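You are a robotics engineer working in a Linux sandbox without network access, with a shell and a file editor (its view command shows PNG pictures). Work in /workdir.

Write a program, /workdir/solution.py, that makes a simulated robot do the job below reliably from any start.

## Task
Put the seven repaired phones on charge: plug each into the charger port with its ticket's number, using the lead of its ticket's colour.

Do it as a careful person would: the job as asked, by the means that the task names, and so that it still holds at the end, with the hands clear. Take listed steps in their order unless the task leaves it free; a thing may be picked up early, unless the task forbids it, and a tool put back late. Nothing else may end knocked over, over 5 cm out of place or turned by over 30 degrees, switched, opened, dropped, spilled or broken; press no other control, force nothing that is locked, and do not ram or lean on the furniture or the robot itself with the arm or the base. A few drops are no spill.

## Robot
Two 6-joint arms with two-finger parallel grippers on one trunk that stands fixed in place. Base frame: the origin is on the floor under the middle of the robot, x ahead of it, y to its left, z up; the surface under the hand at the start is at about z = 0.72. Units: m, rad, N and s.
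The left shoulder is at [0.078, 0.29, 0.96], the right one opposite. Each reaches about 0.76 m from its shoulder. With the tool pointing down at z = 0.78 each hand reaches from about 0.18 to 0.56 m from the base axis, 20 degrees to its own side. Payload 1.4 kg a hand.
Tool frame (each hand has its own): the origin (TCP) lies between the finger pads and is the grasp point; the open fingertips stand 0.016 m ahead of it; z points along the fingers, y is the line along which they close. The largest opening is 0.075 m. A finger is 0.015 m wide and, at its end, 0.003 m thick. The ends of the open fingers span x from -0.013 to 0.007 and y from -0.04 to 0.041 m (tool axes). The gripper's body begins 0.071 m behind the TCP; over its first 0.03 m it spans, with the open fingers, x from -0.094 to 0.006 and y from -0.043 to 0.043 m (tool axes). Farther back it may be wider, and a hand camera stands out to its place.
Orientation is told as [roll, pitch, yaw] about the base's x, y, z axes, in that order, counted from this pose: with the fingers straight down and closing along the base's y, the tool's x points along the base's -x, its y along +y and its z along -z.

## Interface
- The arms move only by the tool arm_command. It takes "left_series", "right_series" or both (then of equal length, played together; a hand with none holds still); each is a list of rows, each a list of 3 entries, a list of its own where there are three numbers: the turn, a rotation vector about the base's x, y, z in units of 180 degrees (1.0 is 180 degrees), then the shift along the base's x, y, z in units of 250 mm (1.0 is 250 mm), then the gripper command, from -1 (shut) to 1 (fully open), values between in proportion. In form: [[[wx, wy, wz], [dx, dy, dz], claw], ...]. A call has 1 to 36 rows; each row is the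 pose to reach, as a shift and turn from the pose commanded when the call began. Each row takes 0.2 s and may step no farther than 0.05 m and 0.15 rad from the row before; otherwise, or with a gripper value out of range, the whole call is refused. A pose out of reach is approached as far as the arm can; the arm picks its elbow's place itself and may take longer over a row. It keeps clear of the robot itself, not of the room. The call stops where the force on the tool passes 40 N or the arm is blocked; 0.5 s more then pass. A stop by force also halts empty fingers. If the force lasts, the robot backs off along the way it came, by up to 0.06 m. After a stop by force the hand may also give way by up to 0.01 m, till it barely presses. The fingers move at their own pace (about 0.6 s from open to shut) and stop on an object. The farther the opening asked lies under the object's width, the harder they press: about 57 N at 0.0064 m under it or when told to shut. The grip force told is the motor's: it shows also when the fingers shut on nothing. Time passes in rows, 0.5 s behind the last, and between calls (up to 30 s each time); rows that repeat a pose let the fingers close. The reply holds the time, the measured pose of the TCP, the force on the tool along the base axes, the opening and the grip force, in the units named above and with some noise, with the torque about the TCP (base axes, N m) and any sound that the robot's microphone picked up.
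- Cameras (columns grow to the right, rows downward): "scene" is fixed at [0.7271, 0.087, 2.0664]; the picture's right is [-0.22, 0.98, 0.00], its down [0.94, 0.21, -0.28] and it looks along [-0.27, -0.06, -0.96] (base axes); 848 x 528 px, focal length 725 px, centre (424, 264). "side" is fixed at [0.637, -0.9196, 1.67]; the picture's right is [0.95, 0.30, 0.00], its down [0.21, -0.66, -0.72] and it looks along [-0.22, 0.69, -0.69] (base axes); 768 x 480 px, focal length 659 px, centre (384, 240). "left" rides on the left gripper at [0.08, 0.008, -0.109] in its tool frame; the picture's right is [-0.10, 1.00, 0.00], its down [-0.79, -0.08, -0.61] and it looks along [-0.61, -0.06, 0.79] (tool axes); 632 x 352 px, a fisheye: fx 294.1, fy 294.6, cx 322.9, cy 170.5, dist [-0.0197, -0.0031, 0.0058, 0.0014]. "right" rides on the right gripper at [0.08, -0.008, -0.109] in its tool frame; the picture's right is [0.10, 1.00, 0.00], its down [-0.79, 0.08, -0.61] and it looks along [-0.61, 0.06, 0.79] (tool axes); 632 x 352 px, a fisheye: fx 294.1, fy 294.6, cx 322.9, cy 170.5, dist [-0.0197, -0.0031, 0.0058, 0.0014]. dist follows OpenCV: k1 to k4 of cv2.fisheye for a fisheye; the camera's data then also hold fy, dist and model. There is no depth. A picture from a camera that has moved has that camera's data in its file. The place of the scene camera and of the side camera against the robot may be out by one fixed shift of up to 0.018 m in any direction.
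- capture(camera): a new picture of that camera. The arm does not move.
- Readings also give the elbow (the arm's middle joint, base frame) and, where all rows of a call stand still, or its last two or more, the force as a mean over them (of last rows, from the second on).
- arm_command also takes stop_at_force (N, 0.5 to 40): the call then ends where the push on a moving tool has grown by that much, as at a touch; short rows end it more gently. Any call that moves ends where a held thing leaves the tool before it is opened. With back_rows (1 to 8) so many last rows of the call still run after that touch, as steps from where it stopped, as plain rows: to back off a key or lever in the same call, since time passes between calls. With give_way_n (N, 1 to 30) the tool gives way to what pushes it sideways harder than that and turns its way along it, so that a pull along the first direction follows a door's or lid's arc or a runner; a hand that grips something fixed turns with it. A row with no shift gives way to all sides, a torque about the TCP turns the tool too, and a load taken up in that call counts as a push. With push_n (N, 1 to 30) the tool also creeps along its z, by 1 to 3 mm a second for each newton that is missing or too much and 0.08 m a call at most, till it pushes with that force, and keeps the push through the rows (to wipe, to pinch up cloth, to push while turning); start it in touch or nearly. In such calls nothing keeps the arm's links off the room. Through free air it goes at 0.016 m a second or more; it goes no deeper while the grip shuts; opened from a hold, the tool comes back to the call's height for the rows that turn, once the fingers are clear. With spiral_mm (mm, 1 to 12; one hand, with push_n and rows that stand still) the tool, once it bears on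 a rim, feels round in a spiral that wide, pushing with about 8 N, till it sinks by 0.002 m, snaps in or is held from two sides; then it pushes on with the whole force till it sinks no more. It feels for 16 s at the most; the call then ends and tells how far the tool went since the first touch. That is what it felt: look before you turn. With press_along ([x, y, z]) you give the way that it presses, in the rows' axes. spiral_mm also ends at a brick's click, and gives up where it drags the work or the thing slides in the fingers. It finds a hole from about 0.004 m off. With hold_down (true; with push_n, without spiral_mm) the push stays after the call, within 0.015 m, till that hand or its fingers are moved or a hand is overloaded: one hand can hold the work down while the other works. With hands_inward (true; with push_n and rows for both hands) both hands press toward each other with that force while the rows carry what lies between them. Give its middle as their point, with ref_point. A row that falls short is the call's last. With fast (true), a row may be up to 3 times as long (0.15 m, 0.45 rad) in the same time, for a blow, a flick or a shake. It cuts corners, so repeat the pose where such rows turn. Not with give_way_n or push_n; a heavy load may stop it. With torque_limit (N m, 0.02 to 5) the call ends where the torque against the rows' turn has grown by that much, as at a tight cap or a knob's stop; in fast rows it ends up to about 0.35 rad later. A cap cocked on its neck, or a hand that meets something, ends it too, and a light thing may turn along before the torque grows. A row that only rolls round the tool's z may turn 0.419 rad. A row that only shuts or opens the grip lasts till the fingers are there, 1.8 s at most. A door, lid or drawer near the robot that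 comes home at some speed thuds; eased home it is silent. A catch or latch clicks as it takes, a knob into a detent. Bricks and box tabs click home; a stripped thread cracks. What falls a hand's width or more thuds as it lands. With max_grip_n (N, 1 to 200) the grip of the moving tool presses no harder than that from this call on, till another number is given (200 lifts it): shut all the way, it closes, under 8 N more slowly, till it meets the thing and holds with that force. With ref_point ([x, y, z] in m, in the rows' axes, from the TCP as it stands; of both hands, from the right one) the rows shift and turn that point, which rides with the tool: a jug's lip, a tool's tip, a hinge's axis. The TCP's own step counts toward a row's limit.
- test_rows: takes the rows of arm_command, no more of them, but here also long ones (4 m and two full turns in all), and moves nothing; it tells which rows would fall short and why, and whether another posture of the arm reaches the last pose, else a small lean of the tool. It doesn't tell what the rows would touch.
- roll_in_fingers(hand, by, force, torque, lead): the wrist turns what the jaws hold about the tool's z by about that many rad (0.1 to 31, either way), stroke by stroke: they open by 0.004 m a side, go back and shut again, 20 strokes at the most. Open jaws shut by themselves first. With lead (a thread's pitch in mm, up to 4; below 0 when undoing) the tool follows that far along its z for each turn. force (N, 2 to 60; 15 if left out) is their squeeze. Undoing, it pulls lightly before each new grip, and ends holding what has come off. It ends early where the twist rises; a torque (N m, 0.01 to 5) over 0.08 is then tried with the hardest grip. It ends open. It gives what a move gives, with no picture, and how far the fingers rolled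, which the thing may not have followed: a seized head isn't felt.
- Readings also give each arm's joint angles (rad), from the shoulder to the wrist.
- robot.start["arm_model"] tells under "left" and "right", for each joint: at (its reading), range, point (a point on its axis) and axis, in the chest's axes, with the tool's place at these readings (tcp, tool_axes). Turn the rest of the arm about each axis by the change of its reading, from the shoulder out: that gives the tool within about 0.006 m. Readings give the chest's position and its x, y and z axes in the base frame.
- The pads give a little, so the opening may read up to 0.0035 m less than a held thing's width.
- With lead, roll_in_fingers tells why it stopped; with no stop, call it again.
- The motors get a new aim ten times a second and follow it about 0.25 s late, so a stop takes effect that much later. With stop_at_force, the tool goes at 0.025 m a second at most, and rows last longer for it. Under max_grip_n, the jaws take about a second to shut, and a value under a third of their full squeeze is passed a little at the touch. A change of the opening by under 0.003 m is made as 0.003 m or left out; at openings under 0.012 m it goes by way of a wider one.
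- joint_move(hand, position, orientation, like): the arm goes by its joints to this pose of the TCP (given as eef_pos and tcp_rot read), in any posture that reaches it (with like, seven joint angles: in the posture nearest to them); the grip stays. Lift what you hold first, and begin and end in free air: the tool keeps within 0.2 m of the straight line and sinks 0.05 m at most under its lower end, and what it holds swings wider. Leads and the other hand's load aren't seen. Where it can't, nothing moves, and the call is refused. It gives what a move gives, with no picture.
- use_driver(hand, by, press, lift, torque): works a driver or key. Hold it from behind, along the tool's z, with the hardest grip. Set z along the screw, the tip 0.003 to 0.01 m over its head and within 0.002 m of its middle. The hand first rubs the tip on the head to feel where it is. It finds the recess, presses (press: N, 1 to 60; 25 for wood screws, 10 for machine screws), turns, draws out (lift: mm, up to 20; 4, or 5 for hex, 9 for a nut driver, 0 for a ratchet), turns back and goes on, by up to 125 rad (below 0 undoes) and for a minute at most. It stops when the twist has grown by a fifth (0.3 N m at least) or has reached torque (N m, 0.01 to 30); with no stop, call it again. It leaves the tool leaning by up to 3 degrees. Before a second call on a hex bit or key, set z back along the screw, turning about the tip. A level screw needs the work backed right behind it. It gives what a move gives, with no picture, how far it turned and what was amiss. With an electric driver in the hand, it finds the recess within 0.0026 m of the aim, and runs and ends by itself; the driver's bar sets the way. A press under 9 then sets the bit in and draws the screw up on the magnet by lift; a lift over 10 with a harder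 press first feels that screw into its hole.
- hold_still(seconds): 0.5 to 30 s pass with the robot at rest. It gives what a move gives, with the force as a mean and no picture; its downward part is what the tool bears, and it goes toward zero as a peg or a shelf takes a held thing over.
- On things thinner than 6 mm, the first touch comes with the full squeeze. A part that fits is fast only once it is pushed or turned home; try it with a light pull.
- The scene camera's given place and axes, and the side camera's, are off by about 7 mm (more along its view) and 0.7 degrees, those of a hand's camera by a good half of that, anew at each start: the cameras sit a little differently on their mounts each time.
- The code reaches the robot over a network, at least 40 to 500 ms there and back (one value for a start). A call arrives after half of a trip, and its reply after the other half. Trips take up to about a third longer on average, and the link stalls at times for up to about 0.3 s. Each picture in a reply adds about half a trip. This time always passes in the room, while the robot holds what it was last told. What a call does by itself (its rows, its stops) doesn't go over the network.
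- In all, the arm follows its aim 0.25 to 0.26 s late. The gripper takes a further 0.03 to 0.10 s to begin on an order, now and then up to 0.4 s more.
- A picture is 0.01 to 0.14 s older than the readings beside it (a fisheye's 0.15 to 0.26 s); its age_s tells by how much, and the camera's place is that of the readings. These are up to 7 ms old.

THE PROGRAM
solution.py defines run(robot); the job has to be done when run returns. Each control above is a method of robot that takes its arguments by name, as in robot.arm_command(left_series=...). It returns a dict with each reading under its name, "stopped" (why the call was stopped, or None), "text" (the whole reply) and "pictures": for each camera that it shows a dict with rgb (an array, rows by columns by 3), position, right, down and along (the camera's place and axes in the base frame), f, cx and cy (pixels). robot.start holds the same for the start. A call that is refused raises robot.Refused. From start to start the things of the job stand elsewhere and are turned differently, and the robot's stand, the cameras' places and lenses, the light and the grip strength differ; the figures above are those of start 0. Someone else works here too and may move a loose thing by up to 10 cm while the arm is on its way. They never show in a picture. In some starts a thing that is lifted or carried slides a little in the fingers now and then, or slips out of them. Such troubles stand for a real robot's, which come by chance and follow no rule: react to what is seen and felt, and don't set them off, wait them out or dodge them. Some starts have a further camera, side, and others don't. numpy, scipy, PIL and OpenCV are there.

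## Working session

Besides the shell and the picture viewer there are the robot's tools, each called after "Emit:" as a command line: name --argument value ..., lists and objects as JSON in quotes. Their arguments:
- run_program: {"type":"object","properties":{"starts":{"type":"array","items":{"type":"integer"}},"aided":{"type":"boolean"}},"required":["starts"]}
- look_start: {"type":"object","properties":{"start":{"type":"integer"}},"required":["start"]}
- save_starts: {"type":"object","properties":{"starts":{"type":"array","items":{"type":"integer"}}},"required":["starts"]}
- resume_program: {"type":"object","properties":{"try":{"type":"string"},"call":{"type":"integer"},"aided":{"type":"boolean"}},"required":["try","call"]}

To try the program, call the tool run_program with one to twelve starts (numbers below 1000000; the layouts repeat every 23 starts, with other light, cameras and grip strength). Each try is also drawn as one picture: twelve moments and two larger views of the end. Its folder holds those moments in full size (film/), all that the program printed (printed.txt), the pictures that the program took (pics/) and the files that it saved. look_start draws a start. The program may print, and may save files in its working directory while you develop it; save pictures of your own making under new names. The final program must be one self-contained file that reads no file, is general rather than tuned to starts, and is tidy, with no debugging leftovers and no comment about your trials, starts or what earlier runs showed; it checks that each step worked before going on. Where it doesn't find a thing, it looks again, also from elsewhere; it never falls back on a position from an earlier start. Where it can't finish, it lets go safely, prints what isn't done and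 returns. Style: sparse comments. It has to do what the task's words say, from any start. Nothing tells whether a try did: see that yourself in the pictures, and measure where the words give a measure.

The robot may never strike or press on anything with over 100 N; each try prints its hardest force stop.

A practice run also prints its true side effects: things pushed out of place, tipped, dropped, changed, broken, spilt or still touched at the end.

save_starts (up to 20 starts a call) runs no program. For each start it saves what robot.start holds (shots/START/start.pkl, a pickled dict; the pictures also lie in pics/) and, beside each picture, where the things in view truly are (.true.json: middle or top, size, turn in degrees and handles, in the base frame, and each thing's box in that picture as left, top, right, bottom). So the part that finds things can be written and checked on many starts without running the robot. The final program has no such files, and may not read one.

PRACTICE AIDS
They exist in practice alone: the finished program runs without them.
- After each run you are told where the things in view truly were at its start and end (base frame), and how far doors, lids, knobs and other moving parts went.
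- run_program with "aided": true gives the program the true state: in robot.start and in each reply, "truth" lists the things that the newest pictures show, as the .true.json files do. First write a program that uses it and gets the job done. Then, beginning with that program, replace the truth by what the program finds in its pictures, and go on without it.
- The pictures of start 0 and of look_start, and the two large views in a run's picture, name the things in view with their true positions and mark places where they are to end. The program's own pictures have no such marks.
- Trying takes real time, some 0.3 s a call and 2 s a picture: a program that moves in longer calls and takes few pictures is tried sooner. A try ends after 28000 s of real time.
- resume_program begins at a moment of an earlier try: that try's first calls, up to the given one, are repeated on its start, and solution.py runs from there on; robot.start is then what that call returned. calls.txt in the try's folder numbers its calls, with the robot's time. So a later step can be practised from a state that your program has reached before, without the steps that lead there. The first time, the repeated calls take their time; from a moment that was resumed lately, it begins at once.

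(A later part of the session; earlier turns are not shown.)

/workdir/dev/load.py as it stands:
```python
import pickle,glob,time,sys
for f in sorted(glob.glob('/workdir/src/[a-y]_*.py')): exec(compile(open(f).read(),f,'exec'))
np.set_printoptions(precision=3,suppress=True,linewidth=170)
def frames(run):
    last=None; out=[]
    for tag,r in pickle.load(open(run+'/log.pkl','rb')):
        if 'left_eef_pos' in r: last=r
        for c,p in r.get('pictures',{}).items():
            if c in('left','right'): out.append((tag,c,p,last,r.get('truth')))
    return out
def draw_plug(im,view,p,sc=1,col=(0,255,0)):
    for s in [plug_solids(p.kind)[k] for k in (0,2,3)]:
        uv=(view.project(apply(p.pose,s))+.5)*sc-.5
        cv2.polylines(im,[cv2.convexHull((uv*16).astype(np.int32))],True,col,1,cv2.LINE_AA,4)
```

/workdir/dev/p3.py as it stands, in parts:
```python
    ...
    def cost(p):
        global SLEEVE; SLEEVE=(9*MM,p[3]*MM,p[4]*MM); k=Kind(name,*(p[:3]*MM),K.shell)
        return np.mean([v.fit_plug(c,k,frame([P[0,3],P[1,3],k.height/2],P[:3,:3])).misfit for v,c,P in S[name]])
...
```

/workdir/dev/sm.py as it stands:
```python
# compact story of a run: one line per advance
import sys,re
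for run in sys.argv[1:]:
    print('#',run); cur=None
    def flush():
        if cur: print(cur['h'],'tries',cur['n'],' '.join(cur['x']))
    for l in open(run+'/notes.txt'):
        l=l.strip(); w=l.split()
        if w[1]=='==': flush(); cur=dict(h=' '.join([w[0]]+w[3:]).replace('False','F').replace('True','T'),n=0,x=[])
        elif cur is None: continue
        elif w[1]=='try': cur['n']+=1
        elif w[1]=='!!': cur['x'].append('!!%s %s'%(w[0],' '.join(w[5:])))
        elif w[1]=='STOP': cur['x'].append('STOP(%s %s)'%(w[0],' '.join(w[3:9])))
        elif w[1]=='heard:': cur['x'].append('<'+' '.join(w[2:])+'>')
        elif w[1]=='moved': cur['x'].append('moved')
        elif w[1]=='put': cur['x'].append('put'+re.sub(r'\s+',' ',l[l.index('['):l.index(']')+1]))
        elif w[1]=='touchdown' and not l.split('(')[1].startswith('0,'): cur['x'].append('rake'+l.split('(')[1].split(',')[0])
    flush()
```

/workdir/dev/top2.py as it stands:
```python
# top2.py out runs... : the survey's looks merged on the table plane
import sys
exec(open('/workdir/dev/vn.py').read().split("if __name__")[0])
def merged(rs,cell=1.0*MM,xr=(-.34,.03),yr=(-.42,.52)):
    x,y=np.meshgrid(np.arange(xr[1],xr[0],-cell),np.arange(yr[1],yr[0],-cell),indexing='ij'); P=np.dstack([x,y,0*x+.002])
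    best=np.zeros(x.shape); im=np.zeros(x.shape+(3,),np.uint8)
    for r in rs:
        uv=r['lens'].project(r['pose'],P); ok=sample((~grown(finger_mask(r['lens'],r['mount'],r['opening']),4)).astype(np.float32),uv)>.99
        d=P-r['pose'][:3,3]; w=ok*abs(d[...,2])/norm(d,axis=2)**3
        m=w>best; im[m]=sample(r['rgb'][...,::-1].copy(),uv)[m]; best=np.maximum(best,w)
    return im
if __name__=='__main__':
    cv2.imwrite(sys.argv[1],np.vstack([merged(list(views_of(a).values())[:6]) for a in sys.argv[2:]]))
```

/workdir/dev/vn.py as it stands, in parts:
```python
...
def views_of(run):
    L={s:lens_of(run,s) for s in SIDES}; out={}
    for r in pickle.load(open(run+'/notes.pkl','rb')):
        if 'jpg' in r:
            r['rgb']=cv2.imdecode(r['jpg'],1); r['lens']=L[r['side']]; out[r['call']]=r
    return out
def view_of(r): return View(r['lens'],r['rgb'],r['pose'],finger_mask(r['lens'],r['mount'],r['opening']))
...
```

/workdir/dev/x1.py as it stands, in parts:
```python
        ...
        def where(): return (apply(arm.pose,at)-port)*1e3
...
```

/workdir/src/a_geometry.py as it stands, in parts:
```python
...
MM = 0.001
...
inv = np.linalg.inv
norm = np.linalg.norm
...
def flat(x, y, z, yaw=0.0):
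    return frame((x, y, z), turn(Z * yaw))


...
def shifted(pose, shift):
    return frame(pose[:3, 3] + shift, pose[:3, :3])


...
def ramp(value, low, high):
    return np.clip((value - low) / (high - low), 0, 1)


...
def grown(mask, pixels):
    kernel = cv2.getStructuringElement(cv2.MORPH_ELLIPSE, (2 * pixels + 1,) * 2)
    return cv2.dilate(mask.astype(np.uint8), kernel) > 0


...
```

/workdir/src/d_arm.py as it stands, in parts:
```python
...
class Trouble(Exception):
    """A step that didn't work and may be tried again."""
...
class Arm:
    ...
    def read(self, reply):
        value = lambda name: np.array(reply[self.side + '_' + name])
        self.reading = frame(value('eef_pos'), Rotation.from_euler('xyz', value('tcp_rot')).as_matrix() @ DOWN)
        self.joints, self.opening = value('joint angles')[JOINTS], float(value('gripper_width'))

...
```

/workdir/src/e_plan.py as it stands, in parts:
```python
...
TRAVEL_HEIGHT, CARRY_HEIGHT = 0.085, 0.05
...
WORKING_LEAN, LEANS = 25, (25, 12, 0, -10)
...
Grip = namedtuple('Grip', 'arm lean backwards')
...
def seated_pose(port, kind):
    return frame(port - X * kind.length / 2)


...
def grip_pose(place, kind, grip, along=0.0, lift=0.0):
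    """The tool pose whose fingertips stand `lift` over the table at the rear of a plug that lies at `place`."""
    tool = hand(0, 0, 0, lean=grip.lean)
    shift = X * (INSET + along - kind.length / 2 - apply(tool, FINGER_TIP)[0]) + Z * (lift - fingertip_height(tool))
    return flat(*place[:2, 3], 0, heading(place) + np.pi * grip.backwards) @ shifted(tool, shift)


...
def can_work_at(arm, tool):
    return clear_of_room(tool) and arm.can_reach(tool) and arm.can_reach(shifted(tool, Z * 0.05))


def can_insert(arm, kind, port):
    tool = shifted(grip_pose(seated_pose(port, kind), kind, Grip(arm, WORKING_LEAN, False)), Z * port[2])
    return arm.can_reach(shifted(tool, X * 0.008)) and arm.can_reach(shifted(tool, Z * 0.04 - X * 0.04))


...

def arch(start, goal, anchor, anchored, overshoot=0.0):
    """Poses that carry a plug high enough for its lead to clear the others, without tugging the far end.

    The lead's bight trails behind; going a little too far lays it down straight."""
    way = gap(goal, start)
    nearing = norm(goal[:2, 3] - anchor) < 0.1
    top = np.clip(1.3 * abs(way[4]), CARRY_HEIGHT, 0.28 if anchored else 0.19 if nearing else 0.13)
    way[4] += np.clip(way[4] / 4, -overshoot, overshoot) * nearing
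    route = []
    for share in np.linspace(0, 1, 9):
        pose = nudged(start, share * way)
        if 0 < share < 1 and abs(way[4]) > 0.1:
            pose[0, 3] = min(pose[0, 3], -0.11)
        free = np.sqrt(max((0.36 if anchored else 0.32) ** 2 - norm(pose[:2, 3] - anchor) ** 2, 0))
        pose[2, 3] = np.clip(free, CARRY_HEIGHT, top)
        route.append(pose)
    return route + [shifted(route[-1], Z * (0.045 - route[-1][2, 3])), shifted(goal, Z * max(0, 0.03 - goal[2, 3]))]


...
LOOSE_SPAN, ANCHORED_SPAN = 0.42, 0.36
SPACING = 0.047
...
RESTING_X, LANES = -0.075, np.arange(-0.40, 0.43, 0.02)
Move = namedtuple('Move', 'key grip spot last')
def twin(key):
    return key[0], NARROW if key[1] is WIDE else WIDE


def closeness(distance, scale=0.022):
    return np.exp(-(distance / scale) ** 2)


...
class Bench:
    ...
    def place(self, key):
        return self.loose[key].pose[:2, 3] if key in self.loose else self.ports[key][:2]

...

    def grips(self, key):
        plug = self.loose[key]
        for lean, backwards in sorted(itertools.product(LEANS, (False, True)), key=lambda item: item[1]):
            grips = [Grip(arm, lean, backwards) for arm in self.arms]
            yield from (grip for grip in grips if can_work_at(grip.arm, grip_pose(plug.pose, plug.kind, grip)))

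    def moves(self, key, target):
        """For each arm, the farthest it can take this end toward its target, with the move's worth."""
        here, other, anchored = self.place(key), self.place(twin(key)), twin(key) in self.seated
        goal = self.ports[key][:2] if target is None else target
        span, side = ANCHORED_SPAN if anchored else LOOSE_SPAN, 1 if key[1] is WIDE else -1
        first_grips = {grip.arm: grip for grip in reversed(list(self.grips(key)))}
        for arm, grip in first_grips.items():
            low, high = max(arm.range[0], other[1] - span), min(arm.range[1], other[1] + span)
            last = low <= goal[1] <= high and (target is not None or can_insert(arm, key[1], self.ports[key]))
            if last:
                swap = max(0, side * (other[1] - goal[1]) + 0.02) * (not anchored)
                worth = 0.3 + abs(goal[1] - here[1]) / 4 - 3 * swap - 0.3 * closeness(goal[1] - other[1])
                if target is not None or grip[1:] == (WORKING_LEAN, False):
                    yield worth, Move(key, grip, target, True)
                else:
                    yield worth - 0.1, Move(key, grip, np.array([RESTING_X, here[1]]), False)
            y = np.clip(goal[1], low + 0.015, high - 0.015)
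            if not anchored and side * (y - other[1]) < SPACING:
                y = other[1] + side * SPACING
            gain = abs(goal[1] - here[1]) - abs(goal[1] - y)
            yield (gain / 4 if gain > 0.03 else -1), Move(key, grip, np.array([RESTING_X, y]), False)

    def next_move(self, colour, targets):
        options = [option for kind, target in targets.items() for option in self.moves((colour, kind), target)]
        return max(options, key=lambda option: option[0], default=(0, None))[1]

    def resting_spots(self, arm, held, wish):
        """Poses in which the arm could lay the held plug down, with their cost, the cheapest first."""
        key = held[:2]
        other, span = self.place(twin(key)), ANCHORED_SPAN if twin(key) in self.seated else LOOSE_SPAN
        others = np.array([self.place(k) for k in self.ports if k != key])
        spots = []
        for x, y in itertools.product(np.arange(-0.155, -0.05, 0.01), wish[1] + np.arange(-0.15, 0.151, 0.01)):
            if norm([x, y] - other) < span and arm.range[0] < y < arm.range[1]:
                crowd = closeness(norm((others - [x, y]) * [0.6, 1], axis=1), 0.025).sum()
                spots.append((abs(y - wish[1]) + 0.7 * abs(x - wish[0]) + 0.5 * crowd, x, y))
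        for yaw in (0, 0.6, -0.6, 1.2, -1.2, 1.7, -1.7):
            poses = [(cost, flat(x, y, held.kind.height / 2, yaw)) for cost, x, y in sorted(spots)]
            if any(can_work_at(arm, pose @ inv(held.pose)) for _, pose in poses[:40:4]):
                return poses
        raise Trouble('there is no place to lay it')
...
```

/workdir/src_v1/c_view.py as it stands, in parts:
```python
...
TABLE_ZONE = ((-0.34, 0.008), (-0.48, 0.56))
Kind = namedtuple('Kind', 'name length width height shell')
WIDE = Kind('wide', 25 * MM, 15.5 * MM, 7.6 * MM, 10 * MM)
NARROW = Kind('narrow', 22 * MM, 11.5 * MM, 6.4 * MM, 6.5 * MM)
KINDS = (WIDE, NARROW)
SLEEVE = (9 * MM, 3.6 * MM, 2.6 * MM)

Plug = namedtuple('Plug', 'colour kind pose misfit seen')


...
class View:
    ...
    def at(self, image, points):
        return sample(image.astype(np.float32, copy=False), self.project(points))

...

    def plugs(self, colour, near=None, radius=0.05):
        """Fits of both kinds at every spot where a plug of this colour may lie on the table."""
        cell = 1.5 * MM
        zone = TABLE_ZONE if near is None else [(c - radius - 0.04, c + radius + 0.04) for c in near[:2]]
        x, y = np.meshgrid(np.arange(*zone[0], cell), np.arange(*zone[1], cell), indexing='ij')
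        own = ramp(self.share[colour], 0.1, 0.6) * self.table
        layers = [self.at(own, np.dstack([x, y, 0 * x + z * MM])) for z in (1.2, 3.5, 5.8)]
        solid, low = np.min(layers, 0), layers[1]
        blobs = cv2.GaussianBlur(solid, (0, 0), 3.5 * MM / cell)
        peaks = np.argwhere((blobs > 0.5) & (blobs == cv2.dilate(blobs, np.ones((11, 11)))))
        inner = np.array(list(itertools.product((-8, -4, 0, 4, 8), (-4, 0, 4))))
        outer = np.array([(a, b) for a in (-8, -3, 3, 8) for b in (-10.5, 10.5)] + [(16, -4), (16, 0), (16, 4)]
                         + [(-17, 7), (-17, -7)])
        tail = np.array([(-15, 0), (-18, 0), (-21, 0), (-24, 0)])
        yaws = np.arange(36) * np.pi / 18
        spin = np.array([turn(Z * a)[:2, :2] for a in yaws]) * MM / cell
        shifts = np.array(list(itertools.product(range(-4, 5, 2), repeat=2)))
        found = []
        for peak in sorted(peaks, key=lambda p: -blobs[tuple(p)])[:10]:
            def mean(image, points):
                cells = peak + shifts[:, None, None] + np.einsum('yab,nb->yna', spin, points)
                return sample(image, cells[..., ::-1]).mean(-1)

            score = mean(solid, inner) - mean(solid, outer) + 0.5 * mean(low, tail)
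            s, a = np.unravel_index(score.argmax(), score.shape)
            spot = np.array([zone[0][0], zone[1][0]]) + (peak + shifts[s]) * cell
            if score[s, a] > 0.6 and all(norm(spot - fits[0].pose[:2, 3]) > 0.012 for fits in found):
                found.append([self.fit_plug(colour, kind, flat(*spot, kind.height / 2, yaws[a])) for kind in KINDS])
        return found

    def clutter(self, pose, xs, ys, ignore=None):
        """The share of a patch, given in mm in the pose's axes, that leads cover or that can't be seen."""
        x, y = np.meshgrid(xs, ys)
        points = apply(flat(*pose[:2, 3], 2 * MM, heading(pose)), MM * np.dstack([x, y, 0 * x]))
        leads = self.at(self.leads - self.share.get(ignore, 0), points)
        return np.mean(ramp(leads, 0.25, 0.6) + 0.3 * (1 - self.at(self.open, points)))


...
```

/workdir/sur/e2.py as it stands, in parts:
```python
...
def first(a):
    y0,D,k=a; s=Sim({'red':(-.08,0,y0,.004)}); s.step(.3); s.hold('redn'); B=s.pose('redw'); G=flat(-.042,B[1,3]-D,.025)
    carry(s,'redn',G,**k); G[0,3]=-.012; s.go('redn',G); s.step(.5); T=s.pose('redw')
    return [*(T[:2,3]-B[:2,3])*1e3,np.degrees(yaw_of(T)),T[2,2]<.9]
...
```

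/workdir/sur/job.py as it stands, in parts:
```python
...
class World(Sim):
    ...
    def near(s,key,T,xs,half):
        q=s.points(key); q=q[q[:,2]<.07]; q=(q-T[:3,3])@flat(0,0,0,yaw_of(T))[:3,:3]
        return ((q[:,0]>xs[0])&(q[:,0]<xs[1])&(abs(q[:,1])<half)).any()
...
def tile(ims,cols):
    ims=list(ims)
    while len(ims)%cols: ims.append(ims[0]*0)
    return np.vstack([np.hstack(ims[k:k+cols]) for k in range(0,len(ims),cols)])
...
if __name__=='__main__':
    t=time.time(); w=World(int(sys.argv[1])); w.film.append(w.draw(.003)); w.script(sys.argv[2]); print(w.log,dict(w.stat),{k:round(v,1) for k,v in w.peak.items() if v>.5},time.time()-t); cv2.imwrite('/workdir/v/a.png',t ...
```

```bash
cd /workdir; python3 dev/sm.py runs/015_start0 | cut -c1-150 | grep -i -E "white|green"; cat /tmp/plan1.txt; python3 - <<'E'
import json,glob
j=json.load(open(glob.glob('/workdir/shots/0/pics/*left.true.json')[0]))
for t in (j if isinstance(j,list) else j.get('things',j)): print(str(t)[:230])
E
```

```text
69 green narrow left 25 F T tries 0 !!72 it is not where it was
74 green narrow right 25 F F tries 0 !!82 it sits badly in the fingers
84 green wide right 25 F T tries 1 <snap>
102 green narrow right 25 F F tries 0 !!104 it is not where it was
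106 green narrow right 25 F F tries 0 !!108 it is not where it was
110 green narrow right 25 F F tries 0 !!112 it is not where it was
114 green narrow right 25 F F tries 0 !!116 it is not where it was
118 green narrow right 25 F F tries 0 !!120 it is not where it was
120 white narrow left 25 F T tries 0 !!123 it is not where it was
126 white narrow right 25 F F tries 0 moved
128 white wide right 25 F T tries 0 !!130 it is not where it was
132 white wide right -10 F F tries 0 moved
134 white wide left 25 F T tries 0 moved
137 white wide right 25 F T tries 0 !!140 it is not where it was
144 white wide right 25 F T tries 0 !!146 it is not where it was
148 white wide right 25 F T tries 0 !!150 it is not where it was
152 white wide right 25 F T tries 0 !!154 it is not where it was
156 white wide right 25 F T tries 0 !!158 it is not where it was
160 white wide right 25 F T tries 0 !!162 it is not where it was
162 white narrow right 25 T F tries 0 !!164 it is not where it was
166 white narrow right 25 F F tries 0 moved
168 white narrow right 25 F F tries 0 moved
170 white narrow right 25 F F tries 0 moved
172 white narrow right 25 F F tries 0 moved
174 white narrow right 25 F F tries 0 moved
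176 white narrow right 25 F F tries 0 moved
178 white narrow right 25 F F tries 0 moved
180 white narrow right 25 F F tries 0 moved
182 white narrow right 25 F F tries 0 moved
184 white narrow right 25 F F tries 0 moved
186 white narrow right 25 F F tries 0 rake-28 !!192 the fingers did not close on it alone
194 white narrow right 25 F F tries 0 moved
196 white narrow right 25 F F tries 0 !!198 it is not where it was
200 white narrow right 25 F F tries 0 moved
202 white narrow right 25 F F tries 0 !!204 it is not where it was
206 white narrow right 25 F F tries 0 moved
208 white narrow right 25 F F tries 0 !!210 it is not where it was
212 white narrow right 25 F F tries 0 moved
214 white narrow right 25 F F tries 0 !!216 it is not where it was
{'name': 'green lead', 'centre': [0.288, 0.076, 0.723], 'corners': [[0.401, 0.112, 0.724], [0.21, 0.093, 0.722], [0.208, 0.037, 0.722], [0.386, 0.067, 0.723]], 'top_z': 0.725, 'box': [208, -34, 314, 117]}
{'name': 'wide green plug', 'centre': [0.422, 0.114, 0.724], 'size': [0.016, 0.008, 0.044], 'yaw': -84.0, 'tilt': 90, 'foot_top_z': [0.72, 0.728], 'box': [308, 113, 323, 140]}
{'name': 'narrow green plug', 'centre': [0.404, 0.071, 0.723], 'size': [0.012, 0.007, 0.038], 'yaw': -79.0, 'tilt': 90, 'foot_top_z': [0.72, 0.727], 'box': [276, 107, 290, 131]}
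{'name': 'red lead', 'centre': [0.22, 0.374, 0.722], 'corners': [[0.167, 0.434, 0.721], [0.135, 0.375, 0.72], [0.3, 0.311, 0.726], [0.338, 0.358, 0.724]], 'top_z': 0.726, 'box': [422, -98, 572, 78]}
{'name': 'wide red plug', 'centre': [0.358, 0.35, 0.724], 'size': [0.016, 0.008, 0.044], 'yaw': -112.0, 'tilt': 90, 'foot_top_z': [0.72, 0.728], 'box': [465, 55, 489, 89]}
{'name': 'narrow red plug', 'centre': [0.318, 0.309, 0.724], 'size': [0.012, 0.007, 0.038], 'yaw': -98.0, 'tilt': 86, 'foot_top_z': [0.72, 0.729], 'box': [444, 29, 461, 60]}
{'name': 'white lead', 'centre': [0.3, -0.048, 0.723], 'corners': [[0.238, 0.01, 0.725], [0.216, -0.041, 0.724], [0.391, -0.117, 0.723], [0.4, -0.072, 0.724]], 'top_z': 0.725, 'box': [150, -6, 224, 134]}
{'name': 'wide white plug', 'centre': [0.419, -0.081, 0.724], 'size': [0.016, 0.008, 0.044], 'yaw': -115.0, 'tilt': 90, 'foot_top_z': [0.72, 0.728], 'box': [187, 130, 198, 155]}
{'name': 'narrow white plug', 'centre': [0.407, -0.126, 0.723], 'size': [0.012, 0.007, 0.038], 'yaw': -119.0, 'tilt': 90, 'foot_top_z': [0.72, 0.727], 'box': [163, 130, 172, 150]}
{'name': 'purple lead', 'centre': [0.265, -0.359, 0.722], 'corners': [[0.363, -0.312, 0.724], [0.183, -0.344, 0.722], [0.186, -0.397, 0.722], [0.376, -0.358, 0.723]], 'top_z': 0.724, 'box': [17, 29, 103, 151]}
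{'name': 'wide purple plug', 'centre': [0.383, -0.308, 0.724], 'size': [0.016, 0.008, 0.044], 'yaw': -77.0, 'tilt': 90, 'foot_top_z': [0.72, 0.728], 'box': [84, 134, 101, 156]}
{'name': 'narrow purple plug', 'centre': [0.394, -0.355, 0.723], 'size': [0.012, 0.007, 0.038], 'yaw': -77.0, 'tilt': 90, 'foot_top_z': [0.72, 0.727], 'box': [76, 143, 88, 161]}
{'name': 'yellow lead', 'centre': [0.309, -0.175, 0.722], 'corners': [[0.242, -0.124, 0.722], [0.222, -0.173, 0.722], [0.408, -0.225, 0.723], [0.417, -0.178, 0.724]], 'top_z': 0.724, 'box': [87, 24, 161, 152]}
{'name': 'wide yellow plug', 'centre': [0.438, -0.183, 0.724], 'size': [0.016, 0.008, 0.044], 'yaw': -104.0, 'tilt': 90, 'foot_top_z': [0.72, 0.728], 'box': [143, 148, 155, 170]}
{'name': 'narrow yellow plug', 'centre': [0.426, -0.229, 0.723], 'size': [0.012, 0.007, 0.038], 'yaw': -104.0, 'tilt': 90, 'foot_top_z': [0.72, 0.727], 'box': [124, 148, 134, 166]}
{'name': 'blue lead', 'centre': [0.286, 0.268, 0.723], 'corners': [[0.22, 0.315, 0.727], [0.202, 0.265, 0.724], [0.385, 0.219, 0.724], [0.393, 0.266, 0.724]], 'top_z': 0.727, 'box': [375, -55, 483, 102]}
```

```bash
cd /workdir; cat /tmp/plan1.txt; grep -h " width " runs/015*/notes.txt | awk '{printf "%.1f ",$3*1000}'; echo; grep -h " hold " runs/015*/notes.txt | sed 's/.*pitch//' | awk '{printf "%.1f/%.2f ",$1,$2}'; echo; grep -h " seat " runs/015_start5/notes.txt | head -50 | cut -c1-90
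```

```text
0 (0.51 -0.10) Rnl Rw36l Gw44l Gnl Yn-42r Yw-37r Pw-17r Pn-23r Onr Ow-28r Pwr Pnr Wwl Wn18r Wnl TROUBLE:there is no place to lay it 
1 (0.50 0.03) Pn-42r Pw-36r Onr Ow-27r Rnl Rw36l Gw44l Gnl Bn9l Bw14l Ww28l Wnl Ywr Ynr Owr Bnr Bwl Pwr Pn15r Pnl Wwl Rwl Gwl 
2 (0.47 -0.09) Pn-42r Pw-36r Onr Ow-27r Bn5l Bw10l Ww28l Wnl Ywr Ynr Owr Rn36l Rnl Rw36l Bnr Bwr Gw44l Gnl Pwr Pnr Wwl Rwl Gwl 
3 (0.45 -0.11) Pn-42r Pw-37r Onr Ow-27r Bn5l Bw10l Ww28l Wnl Ywr Ynr Owr Bnr Bwr Rnl Rw36l Gw44l Gnl Pwr Pnr Wwl Rwl Gwl 
4 (0.54 -0.05) Pn-42r Pw-36r Onr Ow-27r Bn5l Bw10l Ww28l Wnl Ywr Ynr Owr Bnr Bwr Rnl Rw36l Gw44l Gnl Pwr Pn15r Pnl Wwl Rwl Gwl 
5 (0.53 0.00) Pn-42r Pw-36r Onr Ow-27r Bn5l Bw9l Ww28l Wnl Rnl Rw36l Gw44l:flipw Gnl Ywl Ynr Owr Bnr Bwr Pwr Pn14r Pnl Wwl Rwl Gwl 
14.7 10.8 10.8 14.7 4.2 0.0 10.8 10.8 14.7 3.0 10.8 10.8 14.7 10.8 10.8 10.8 14.7 3.9 10.8 3.9 2.7 2.1 14.7 14.7 10.8 10.8 10.8 10.8 10.8 10.8 15.0 14.7 10.9 14.7 14.7 10.9 10.9 14.7 10.9 14.7 14.7 10.9 10.9 10.9 10.9 10.9 10.9 10.9 10.9 14.7 14.7 10.9 10.9 14.8 10.9 10.9 14.8 10.9 14.8 0.0 14.8 14.8 10.9 10.9 14.8 14.8 10.9 10.9 14.8 10.7 10.9 14.8 
4.1/0.01 3.6/0.01 3.0/0.01 4.9/0.12 2.8/0.01 -1.1/0.13 4.7/0.02 3.1/0.04 4.6/0.01 4.9/0.02 4.7/0.03 -4.3/0.26 1.2/0.03 3.1/0.00 0.9/0.01 3.6/0.01 4.2/0.01 3.1/0.02 0.1/0.04 4.1/0.19 2.2/0.02 9.4/0.07 3.4/0.01 1.3/0.01 5.8/0.09 4.5/0.07 3.7/0.22 -2.2/0.05 4.5/0.01 7.6/0.02 2.1/0.01 1.6/0.00 3.8/0.01 3.0/0.01 3.8/0.01 
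37 seat orange wide [0.1 0.  0. ]mm 0.03406 0.9878
58 seat orange narrow [1.6 0.  0. ]mm 0.07515 0.9991
78 seat green narrow [1.8 0.  0. ]mm 0.03731 1
100 seat green wide [0.9 0.  0. ]mm 0.02824 0.9939
118 seat white narrow [1.1 0.  0. ]mm 0.06126 0.5795
138 seat white wide [0.7 0.  0. ]mm 0.04479 0.3606
177 seat purple wide [0.9 0.  0. ]mm 0.03677 0.7949
214 seat purple narrow [2.3 0.  0. ]mm 0.06399 1
248 seat yellow wide [0.4 0.  0. ]mm 0.02959 0.9973
284 seat yellow narrow [1.8 0.  0. ]mm 0.08085 1
308 seat blue wide [1.3 0.  0. ]mm 0.03766 0.9217
375 seat red narrow [1.2 0.  0. ]mm 0.04155 1
395 seat red wide [0.3 0.  0. ]mm 0.04148 0.9977
397 seat orange wide [-0.4  0.   0. ]mm 0.1362 0.9918
397 seat purple narrow [2. 0. 0.]mm 0.03185 0.9928
397 seat yellow wide [0.1 0.  0. ]mm 0.02027 0.9657
397 seat red wide [-0.  0.  0.]mm 0.02242 0.9939
397 seat purple wide [0.7 0.  0. ]mm 0.02847 0.8493
397 seat green wide [0.3 0.  0. ]mm 0.02059 0.9982
397 seat white wide [-0.3  0.   0. ]mm 0.04578 0.5208
399 seat red narrow [0.9 0.  0. ]mm 0.02404 1
399 seat purple narrow [1.5 0.  0. ]mm 0.09517 0.9939
399 seat green narrow [1.3 0.  0. ]mm 0.02899 1
399 seat white narrow [2.6 0.  0. ]mm 0.7485 0.6098
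402 seat orange wide [0. 0. 0.]mm 0.1244 0.9785
402 seat blue wide [0.5 0.  0. ]mm 0.05165 0.9173
402 seat yellow wide [0.3 0.  0. ]mm 0.03417 1
402 seat red wide [0.3 0.  0. ]mm 0.02341 1
402 seat purple wide [0.7 0.  0. ]mm 0.02464 0.816
402 seat green wide [0.6 0.  0. ]mm 0.0216 0.9992
402 seat white wide [0.4 0.  0. ]mm 0.01998 0.461
404 seat yellow narrow [1.6 0.  0. ]mm 0.05418 0.9891
404 seat orange narrow [0.1 0.  0. ]mm 0.9707 0.987
```

```bash
cd /workdir; python3 - <<'E'
s=open('src/e_plan.py').read()
a=s.index("    def grips(self, key):")
s=s[:a]+'''    def moves(self, key, target):
        """For each arm, the farthest it can take this end toward its target, with the move's worth."""
        here, other, anchored = self.place(key), self.place(twin(key)), twin(key) in self.seated
        goal = self.ports[key][:2] if target is None else target
        span, side = ANCHORED_SPAN if anchored else LOOSE_SPAN, 1 if key[1] is WIDE else -1
        for arm in self.arms:
            grip = next(grips([arm], self.loose[key]), None)
            if grip is None:
                continue
            low, high = max(arm.range[0], other[1] - span), min(arm.range[1], other[1] + span)
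            if low <= goal[1] <= high and (target is not None or can_insert(arm, key[1], self.ports[key])):
                swap = max(0, side * (other[1] - goal[1]) + 0.02) * (not anchored)
                worth = 0.3 + abs(goal[1] - here[1]) / 4 - 3 * swap - 0.3 * closeness(goal[1] - other[1])
                if target is not None or grip[1:] == (WORKING_LEAN, False):
                    yield worth, Move(key, grip, target, True)
                else:
                    yield worth - 0.1, Move(key, grip, (RESTING_X, here[1]), False)
            y = np.clip(goal[1], low + 0.015, high - 0.015)
            if not anchored and side * (y - other[1]) < SPACING:
                y = other[1] + side * SPACING
            gain = abs(goal[1] - here[1]) - abs(goal[1] - y)
            yield (gain / 4 if gain > 0.03 else -1), Move(key, grip, (RESTING_X, y), False)

    def next_move(self, colour, targets):
        options = [option for kind, target in targets.items() for option in self.moves((colour, kind), target)]
        return max(options, key=lambda option: option[0])[1]

    def resting_spots(self, arm, held, wish):
        """Poses in which the arm might lay the held plug down, with their cost."""
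        key = held[:2]
        other, span = self.place(twin(key)), ANCHORED_SPAN if twin(key) in self.seated else LOOSE_SPAN
        others = np.array([self.place(k) for k in self.ports if k != key])
        spots = []
        for x, y in itertools.product(np.arange(-0.155, -0.05, 0.01), wish[1] + np.arange(-0.15, 0.151, 0.01)):
            if arm.range[0] < y < arm.range[1]:
                crowd = closeness(norm((others - [x, y]) * [0.6, 1], axis=1), 0.025).sum()
                stretch = max(0, norm([x, y] - other) - span)
                spots.append((abs(y - wish[1]) + 0.7 * abs(x - wish[0]) + 0.5 * crowd + 10 * stretch, x, y))
        for yaw in (0, 0.6, -0.6, 1.2, -1.2, 1.7, -1.7, 2.3, -2.3):
            poses = [(cost, flat(x, y, held.kind.height / 2, yaw)) for cost, x, y in sorted(spots)]
            if any(can_work_at(arm, pose @ inv(held.pose)) for _, pose in poses[:60:4]):
                return poses
        raise Trouble('there is no place to lay it')


def clearest(spots, arm, held, clutter=None):
    """The best of the spots that the arm can reach, given how cluttered each looks."""
    patch = np.arange(-26, 24, 2), np.arange(-20, 21, 2)
    if clutter:
        spots = sorted(spots, key=lambda spot: spot[0] + clutter(spot[1], *patch, held.colour))
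    for _, pose in spots:
        if can_work_at(arm, pose @ inv(held.pose)):
            return pose
    raise Trouble('there is no place to lay it')
'''
s=s.replace('''def can_insert(arm, kind, port):
    tool = shifted(grip_pose(seated_pose(port, kind), kind, Grip(arm, WORKING_LEAN, False)), Z * port[2])
    return''','''def grips(arms, thing, leans=LEANS):
    """The grips by which a plug or a strand can be taken from the table, the best first."""
    for backwards, lean, arm in itertools.product((False, True), leans, arms):
        if can_work_at(arm, grip_pose(thing.pose, thing.kind, Grip(arm, lean, backwards))):
            yield Grip(arm, lean, backwards)


def grip_at_port(arm, kind, port):
    tool = grip_pose(seated_pose(port, kind), kind, Grip(arm, WORKING_LEAN, False))
    return shifted(tool, Z * (port[2] - kind.height / 2))


def can_insert(arm, kind, port):
    tool = grip_at_port(arm, kind, port)
    return''')
s=s.replace("    return route + [shifted(route[-1], Z * (0.045 - route[-1][2, 3])), shifted(goal, Z * max(0, 0.03 - goal[2, 3]))]","    return route + [shifted(route[-1], Z * (CARRY_HEIGHT - route[-1][2, 3])), goal]")
s=s.replace("def arch(start, goal, anchor, anchored, overshoot=0.0):","def arch(start, goal, anchor, anchored, overshoot):")
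open('src/e_plan.py','w').write(s)

s=open('src/c_view.py').read()
s=s.replace("KINDS = (WIDE, NARROW)\n","KINDS = (WIDE, NARROW)\nCABLE = Kind('cable', 17 * MM, 3.8 * MM, 3.8 * MM, 0)\n")
s=s.replace("Plug = namedtuple('Plug', 'colour kind pose misfit seen')","Plug = namedtuple('Plug', 'colour kind pose misfit seen')\nStrand = namedtuple('Strand', 'kind pose distance')")
s=s.replace('''    def plugs(self, colour, near=None, radius=0.05):
        """Fits of both kinds at every spot where a plug of this colour may lie on the table."""
        cell = 1.5 * MM
        zone = TABLE_ZONE if near is None else [(c - radius - 0.04, c + radius + 0.04) for c in near[:2]]
''','''    def plugs(self, colour):
        """Fits of both kinds at every spot where a plug of this colour may lie on the table."""
        cell, zone = 1.5 * MM, TABLE_ZONE
''')
s=s.replace("np.array([zone[0][0], zone[1][0]]) +","np.array(zone)[:, 0] +")
s=s.replace('''    def clutter(self,''','''    def strands(self, colour, point):
        """Where this lead lies bare enough for the fingers, by the distance along it from a point.

        Each strand heads along the lead toward that point."""
        span = np.arange(-150, 151)
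        points = np.dstack([*np.meshgrid(point[0] + span * MM, point[1] + span * MM, indexing='ij'),
                            np.full((len(span),) * 2, 2 * MM)])
        own = self.at(ramp(self.share[colour], 0.1, 0.5) * self.table, points)
        busy = self.at(np.maximum(ramp(self.leads, 0.25, 0.6), ~self.table), points)
        u, v = np.mgrid[-15:16, -15:16]
        yaws, line, sides = np.arange(18) * np.pi / 18, [], []
        for yaw in yaws:
            along, across = abs(u * np.cos(yaw) + v * np.sin(yaw)), abs(v * np.cos(yaw) - u * np.sin(yaw))
            for found, image, patch in ((line, own, (along < 8) & (across < 1.2)),
                                        (sides, busy, (along < 9) & (across > 5) & (across < 12))):
                found.append(cv2.filter2D(image, -1, patch / patch.sum()))
        score = np.array(line) - 4 * np.array(sides)
        trace = grown(np.max(line, 0) > 0.5, 4)
        if not trace.any():
            return []
        apart = np.where(trace, np.hypot(*np.meshgrid(span, span)), np.inf)
        distance, reached = np.full(trace.shape, np.inf), apart == apart.min()
        for step in range(0, 300, 2):
            distance[reached] = np.minimum(distance[reached], apart.min() + step)
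            reached = grown(reached, 2) & trace
        distance = np.where(np.isinf(distance), 300 + apart, distance)
        best = score.max(0)
        strands = []
        for cell in np.argwhere((best > 0.6) & (best >= cv2.dilate(best, np.ones((5, 5)))))[:, :, None]:
            yaw = yaws[score[:, cell[0, 0], cell[1, 0]].argmax()]
            ends = (cell + np.outer([np.cos(yaw), np.sin(yaw)], [5, -5])).round().astype(int).clip(0, len(span) - 1)
            yaw += np.pi * np.less(*distance[tuple(ends)][::-1])
            strands.append(Strand(CABLE, flat(*points[tuple(cell[:, 0])], yaw), distance[tuple(cell[:, 0])] * MM))
        return sorted(strands, key=lambda strand: strand.distance)

    def clutter(self,''')
open('src/c_view.py','w').write(s)
E
cat > /tmp/t.py <<'E'
exec(open('/workdir/dev/vn.py').read().split("if __name__")[0])
V=views_of('/workdir/runs/015_start0'); print(sorted(V)[:80])
E
python3 /tmp/t.py; grep -E "plug (white|green)" runs/015_start0/notes.txt | head -30
```

```text
[7, 9, 11, 14, 16, 18, 20, 22, 25, 28, 36, 38, 40, 42, 45, 48, 61, 69, 72, 74, 77, 79, 82, 86, 88, 91, 94, 102, 104, 106, 108, 110, 112, 114, 116, 118, 120, 123, 126, 128, 130, 132, 134, 137, 140, 142, 144, 146, 148, 150, 152, 154, 156, 158, 160, 162, 164, 166, 168, 170, 172, 174, 176, 178, 180, 182, 184, 186, 188, 190, 196, 198, 200, 202, 204, 206, 208, 210, 212, 214]
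18 plug green wide [-69.1 177.2]mm 5.645 0.01775 1 2
18 plug green narrow [-85.9 133.8]mm 10.53 0.02023 0.9992 2
18 plug white wide [-72.3 -18.6]mm -26.94 0.04142 0.9985 3
18 plug white narrow [-82.8 -63.9]mm -29.4 0.04665 0.99 3
74 plug green wide [-109.2   22.4]mm 91.37 0.04032 0.9975 2
74 plug green narrow [-82.7 -60.7]mm 97.89 0.03143 0.9972 2
77 plug green wide [-108.5   22.8]mm 93.1 0.05806 0.9881 2
77 plug green narrow [-83.8 -55.6]mm 93.59 0.123 0.9883 2
86 plug green wide [-108.6   22.7]mm 92 0.04485 0.9971 1
106 plug green narrow [-60.7 -40.9]mm 110.1 0.1041 0.9985 1
110 plug green narrow [-60.5 -41. ]mm 110.4 0.1077 0.9952 1
114 plug green narrow [-60.4 -41. ]mm 110.3 0.1021 1 1
118 plug green narrow [-60.5 -41. ]mm 110.6 0.09952 0.9934 1
126 plug white wide [-158.8  -53.5]mm -92.96 0.2395 0.9969 3
126 plug white narrow [ -68.3 -103.8]mm 22.45 0.103 0.9091 3
128 plug white narrow [-36.8 -84.1]mm 69.95 0.08751 0.9941 2
128 plug white wide [ -70.2 -104.7]mm 20.79 0.3731 0.7902 2
130 plug white narrow [-36.5 -84.2]mm 70.18 0.08151 1 1
132 plug white wide [-43.5 -84.6]mm -97.97 0.2382 0.9488 3
132 plug white narrow [-113.3  331.7]mm -18.65 0.1101 0.9878 3
134 plug white wide [-41.1 -28.5]mm -90.75 0.07404 1 2
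134 plug white narrow [-39.4  -0.6]mm 92.1 0.236 0.998 2
137 plug white wide [-40.9 -88.2]mm 66.8 0.08046 0.9998 1
142 plug white narrow [ -68.2 -104. ]mm 22.09 0.1012 0.9733 1
144 plug white wide [-192.9 -106.7]mm 128.2 0.2342 0.9987 3
144 plug white narrow [-42.2 -83.1]mm -104.5 0.1551 0.9448 3
148 plug white wide [-193.3 -107.6]mm 129.5 0.2255 0.9969 4
148 plug white narrow [-42.  -82.7]mm -109.3 0.1444 0.9213 4
152 plug white wide [-193.3 -109.3]mm -52.07 0.2294 0.9996 4
152 plug white narrow [-42.  -82.4]mm -104.7 0.1573 0.9584 4
```

```bash
cd /workdir; cat > dev/sd.py <<'E'
# sd.py run call:colour:x:y ...  : strands drawn on the top view
exec(open('/workdir/dev/top2.py').read().split("if __name__=='__main__':\n    cv2.imwrite(sys.argv[1],np.vstack")[0])
ims=[]
for a in sys.argv[1:]:
    if a.startswith('runs'): V=views_of(a); continue
    c,col,x,y=a.split(':'); r=V[int(c)]; p=np.array([float(x),float(y)])*MM; v=view_of(r); t=time.time(); S=v.strands(col,p); t=time.time()-t
    cell=.6*MM; im=merged([r],cell,(p[0]-.12,p[0]+.08),(p[1]-.1,p[1]+.1)); U=lambda q:(int((p[1]+.1-q[1])/cell),int((p[0]+.08-q[0])/cell))
    for k,s in enumerate(S):
        q=s.pose[:3,3]; cv2.circle(im,U(q),2,(0,0,0),-1); cv2.line(im,U(q),U(q+s.pose[:3,0]*.006),(0,255,255) if k else (0,0,255),1+(k==0))
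    cv2.drawMarker(im,U(p),(255,0,255),1,8); cv2.putText(im,'%s %s d=%s'%(c,col,[int(s.distance*1e3) for s in S[:3]]),(3,14),0,.45,(255,255,255),1); ims.append(im); print(a,len(S),'%.2fs'%t)
cv2.imwrite('/workdir/v/a.png',tile(ims,3))
E
python3 dev/sd.py runs/015_start0 106:green:-60:-41 126:white:-68:-104 142:white:-42:-84 9:white:-72:-18 16:yellow:-52:-120 9:red:-135:410; cat /tmp/plan1.txt | tail -11
```

```text
106:green:-60:-41 28 0.17s
126:white:-68:-104 12 0.16s
142:white:-42:-84 28 0.17s
9:white:-72:-18 34 0.17s
16:yellow:-52:-120 53 0.16s
9:red:-135:410 5 0.16s
0 (0.51 -0.10) Rnl Rw36l Gw44l Gnl Yn-42r Yw-37r Pw-17r Pn-23r Onr Ow-28r Pwr Pnr Wwl Wn18r Wnl TROUBLE:there is no place to lay it 
1 (0.50 0.03) Pn-42r Pw-36r Onr Ow-27r Rnl Rw36l Gw44l Gnl Bn9l Bw14l Ww28l Wnl Ywr Ynr Owr Bnr Bwl Pwr Pn15r Pnl Wwl Rwl Gwl 
2 (0.47 -0.09) Pn-42r Pw-36r Onr Ow-27r Bn5l Bw10l Ww28l Wnl Ywr Ynr Owr Rn36l Rnl Rw36l Bnr Bwr Gw44l Gnl Pwr Pnr Wwl Rwl Gwl 
3 (0.45 -0.11) Pn-42r Pw-37r Onr Ow-27r Bn5l Bw10l Ww28l Wnl Ywr Ynr Owr Bnr Bwr Rnl Rw36l Gw44l Gnl Pwr Pnr Wwl Rwl Gwl 
4 (0.54 -0.05) Pn-42r Pw-36r Onr Ow-27r Bn5l Bw10l Ww28l Wnl Ywr Ynr Owr Bnr Bwr Rnl Rw36l Gw44l Gnl Pwr Pn15r Pnl Wwl Rwl Gwl 
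5 (0.53 0.00) Pn-42r Pw-36r Onr Ow-27r Bn5l Bw9l Ww28l Wnl Rnl Rw36l Gw44l:flipw Gnl Ywl Ynr Owr Bnr Bwr Pwr Pn14r Pnl Wwl Rwl Gwl 
6 (0.50 -0.08) Pn-42r Pw-36r Onr Ow-27r Bn3l Bw8l Rnl Rw36l Gw44l Gnl Ww18r:block Wn13r:block Ww28l Wnl Yw18r Yn13r orange:STUCK 
7 (0.51 0.02) Pn-42r Pw-36r Onr Ow-27r Bn5l Bw10l Ww28l Wnl Ywr Ynr Owr Bnr Bwl Rnl Rw36l Gw44l:block Gnl Pwr Pn15r Pnl Wwl Rwl Gwl 
```

View /workdir/v/a.png

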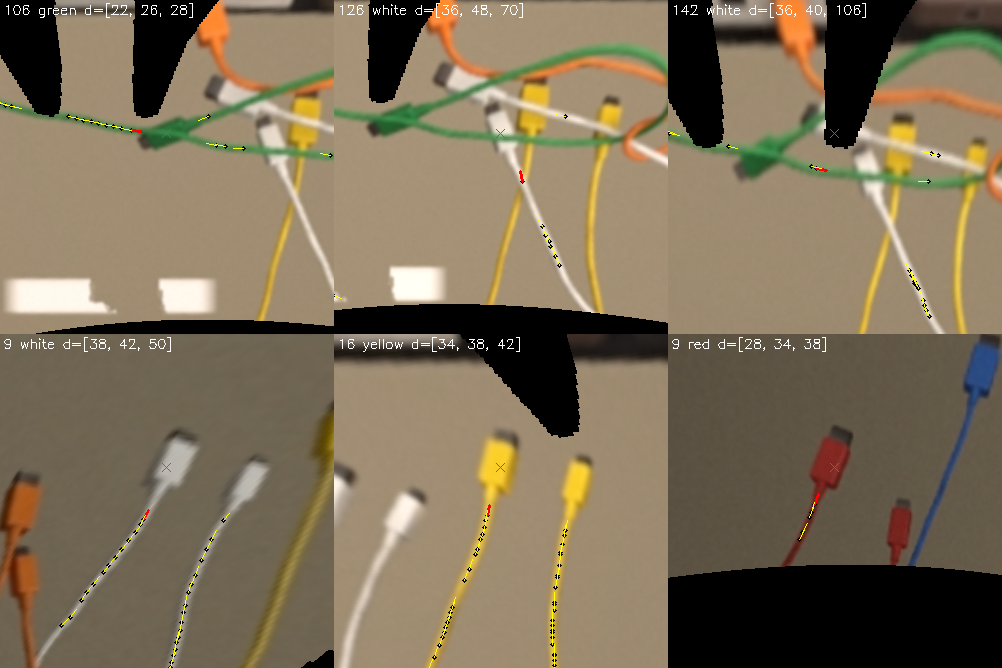

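```bash
cd /workdir; python3 - <<'E'
s=open('src/c_view.py').read()
old=s[s.index("        u, v = np.mgrid[-15:16, -15:16]"):s.index("        trace = grown(")]
new='''        foreign = self.at(ramp(self.leads - self.share[colour], 0.25, 0.6), points)
        u, v = np.mgrid[-15:16, -15:16]
        yaws, line, score = np.arange(18) * np.pi / 18, [], []
        mean = lambda image, patch: cv2.filter2D(image, -1, patch / patch.sum())
        for yaw in yaws:
            along, across = abs(u * np.cos(yaw) + v * np.sin(yaw)), abs(v * np.cos(yaw) - u * np.sin(yaw))
            between, under = (along < 9) & (across < 6), (along < 9) & (across > 5) & (across < 12)
            line.append(mean(own, (along < 8) & (across < 1.2)) - 1.5 * mean(foreign, between))
            score.append(line[-1] - 4 * mean(busy, under) - 4 * mean(foreign, between))
        score = np.array(score)
'''
s=s.replace(old,new).replace("trace = grown(np.max(line, 0) > 0.5, 4)","trace = grown(np.max(line, 0) > 0.35, 5)")
open('src/c_view.py','w').write(s)
E
python3 dev/sd.py runs/015_start0 106:green:-60:-41 126:white:-68:-104 142:white:-42:-84 >/dev/null; python3 - <<'E'
import cv2,numpy as np
a=cv2.imread('/workdir/v/a.png'); b=cv2.imread('/workdir/v/s6.png'); b=cv2.resize(b,None,fx=a.shape[1]/b.shape[1]*1.3,fy=a.shape[1]/b.shape[1]*1.3,interpolation=cv2.INTER_AREA)
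a=np.pad(a,((0,0),(0,b.shape[1]-a.shape[1]),(0,0))); cv2.imwrite('/workdir/v/a.png',np.vstack([a,b]))
E
cat /tmp/plan1.txt | tail -n +9
```

```text
(no output)
```

View /workdir/v/a.png

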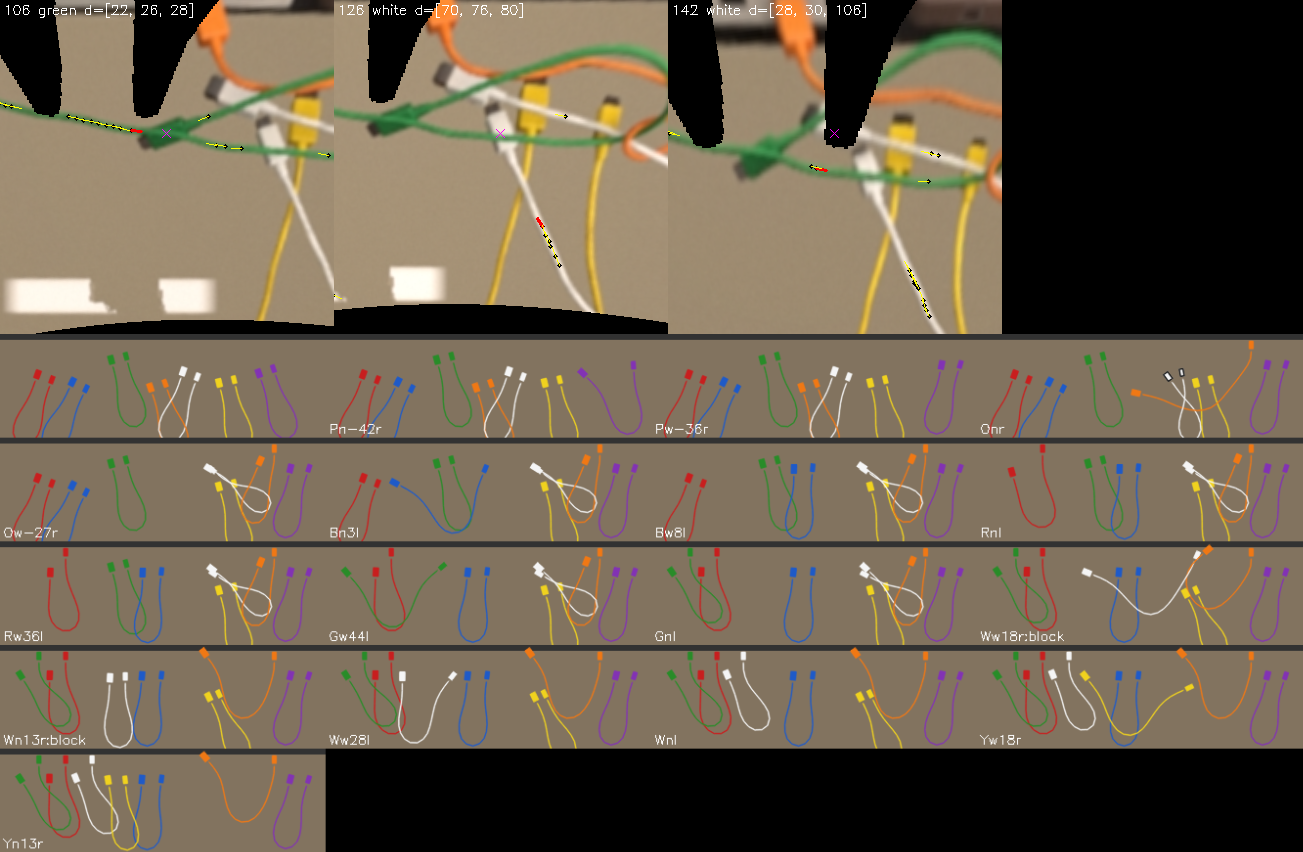

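```bash
cd /workdir; cat > /tmp/t.py <<'E'
exec(open('/workdir/dev/vn.py').read().split("if __name__")[0])
V=views_of('/workdir/runs/015_start0'); v=view_of(V[142]); S=v.strands('white',np.array([-.042,-.084]))
for s in S[:4]: print(s.pose[:2,3], v.at(v.tone,s.pose[None,None,:3,3]).ravel(), v.at(v.share['white'],s.pose[None,None,:3,3]).ravel())
ims=[]
for run,calls in (('015_start0',(142,186)),('015_start5',(7,106)),('015_start10',(9,27))):
    V=views_of('/workdir/runs/'+run)
    for c in calls:
        c=min(V,key=lambda k:abs(k-c)); v=view_of(V[c]); m=(v.share['white']>.3)&v.table; t=v.tone[m]; q=(t[:,2]-t[:,1])/(t[:,2]+.05)
        print(run,c,m.sum(),np.histogram(q,[-1,-.3,-.2,-.1,-.05,0,.03,.06,.1,.2,1])[0])
E
python3 /tmp/t.py
```

```text
[-0.063 -0.073] [0.674 1.09  0.854] [0.491]
[-0.062 -0.07 ] [0.703 1.084 0.865] [0.494]
[-0.124 -0.129] [1.542 1.656 1.918] [1.]
[-0.127 -0.13 ] [1.573 1.686 1.962] [1.]
015_start0 142 2405 [ 127  210  137   15   18   24   32  556 1237   49]
015_start0 186 3584 [   0    0    0    0    1    1   15  769 2522  276]
015_start5 7 176 [  0   0   0   0   0   0   3  44 129   0]
015_start5 107 4456 [   1    6    6    4    1    4   20 1187 3227    0]
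015_start10 9 609 [  8  30  42   5   0   1   7 144 338  34]
015_start10 26 4039 [   0    0    0    0    0    0    4  632 3403    0]
```

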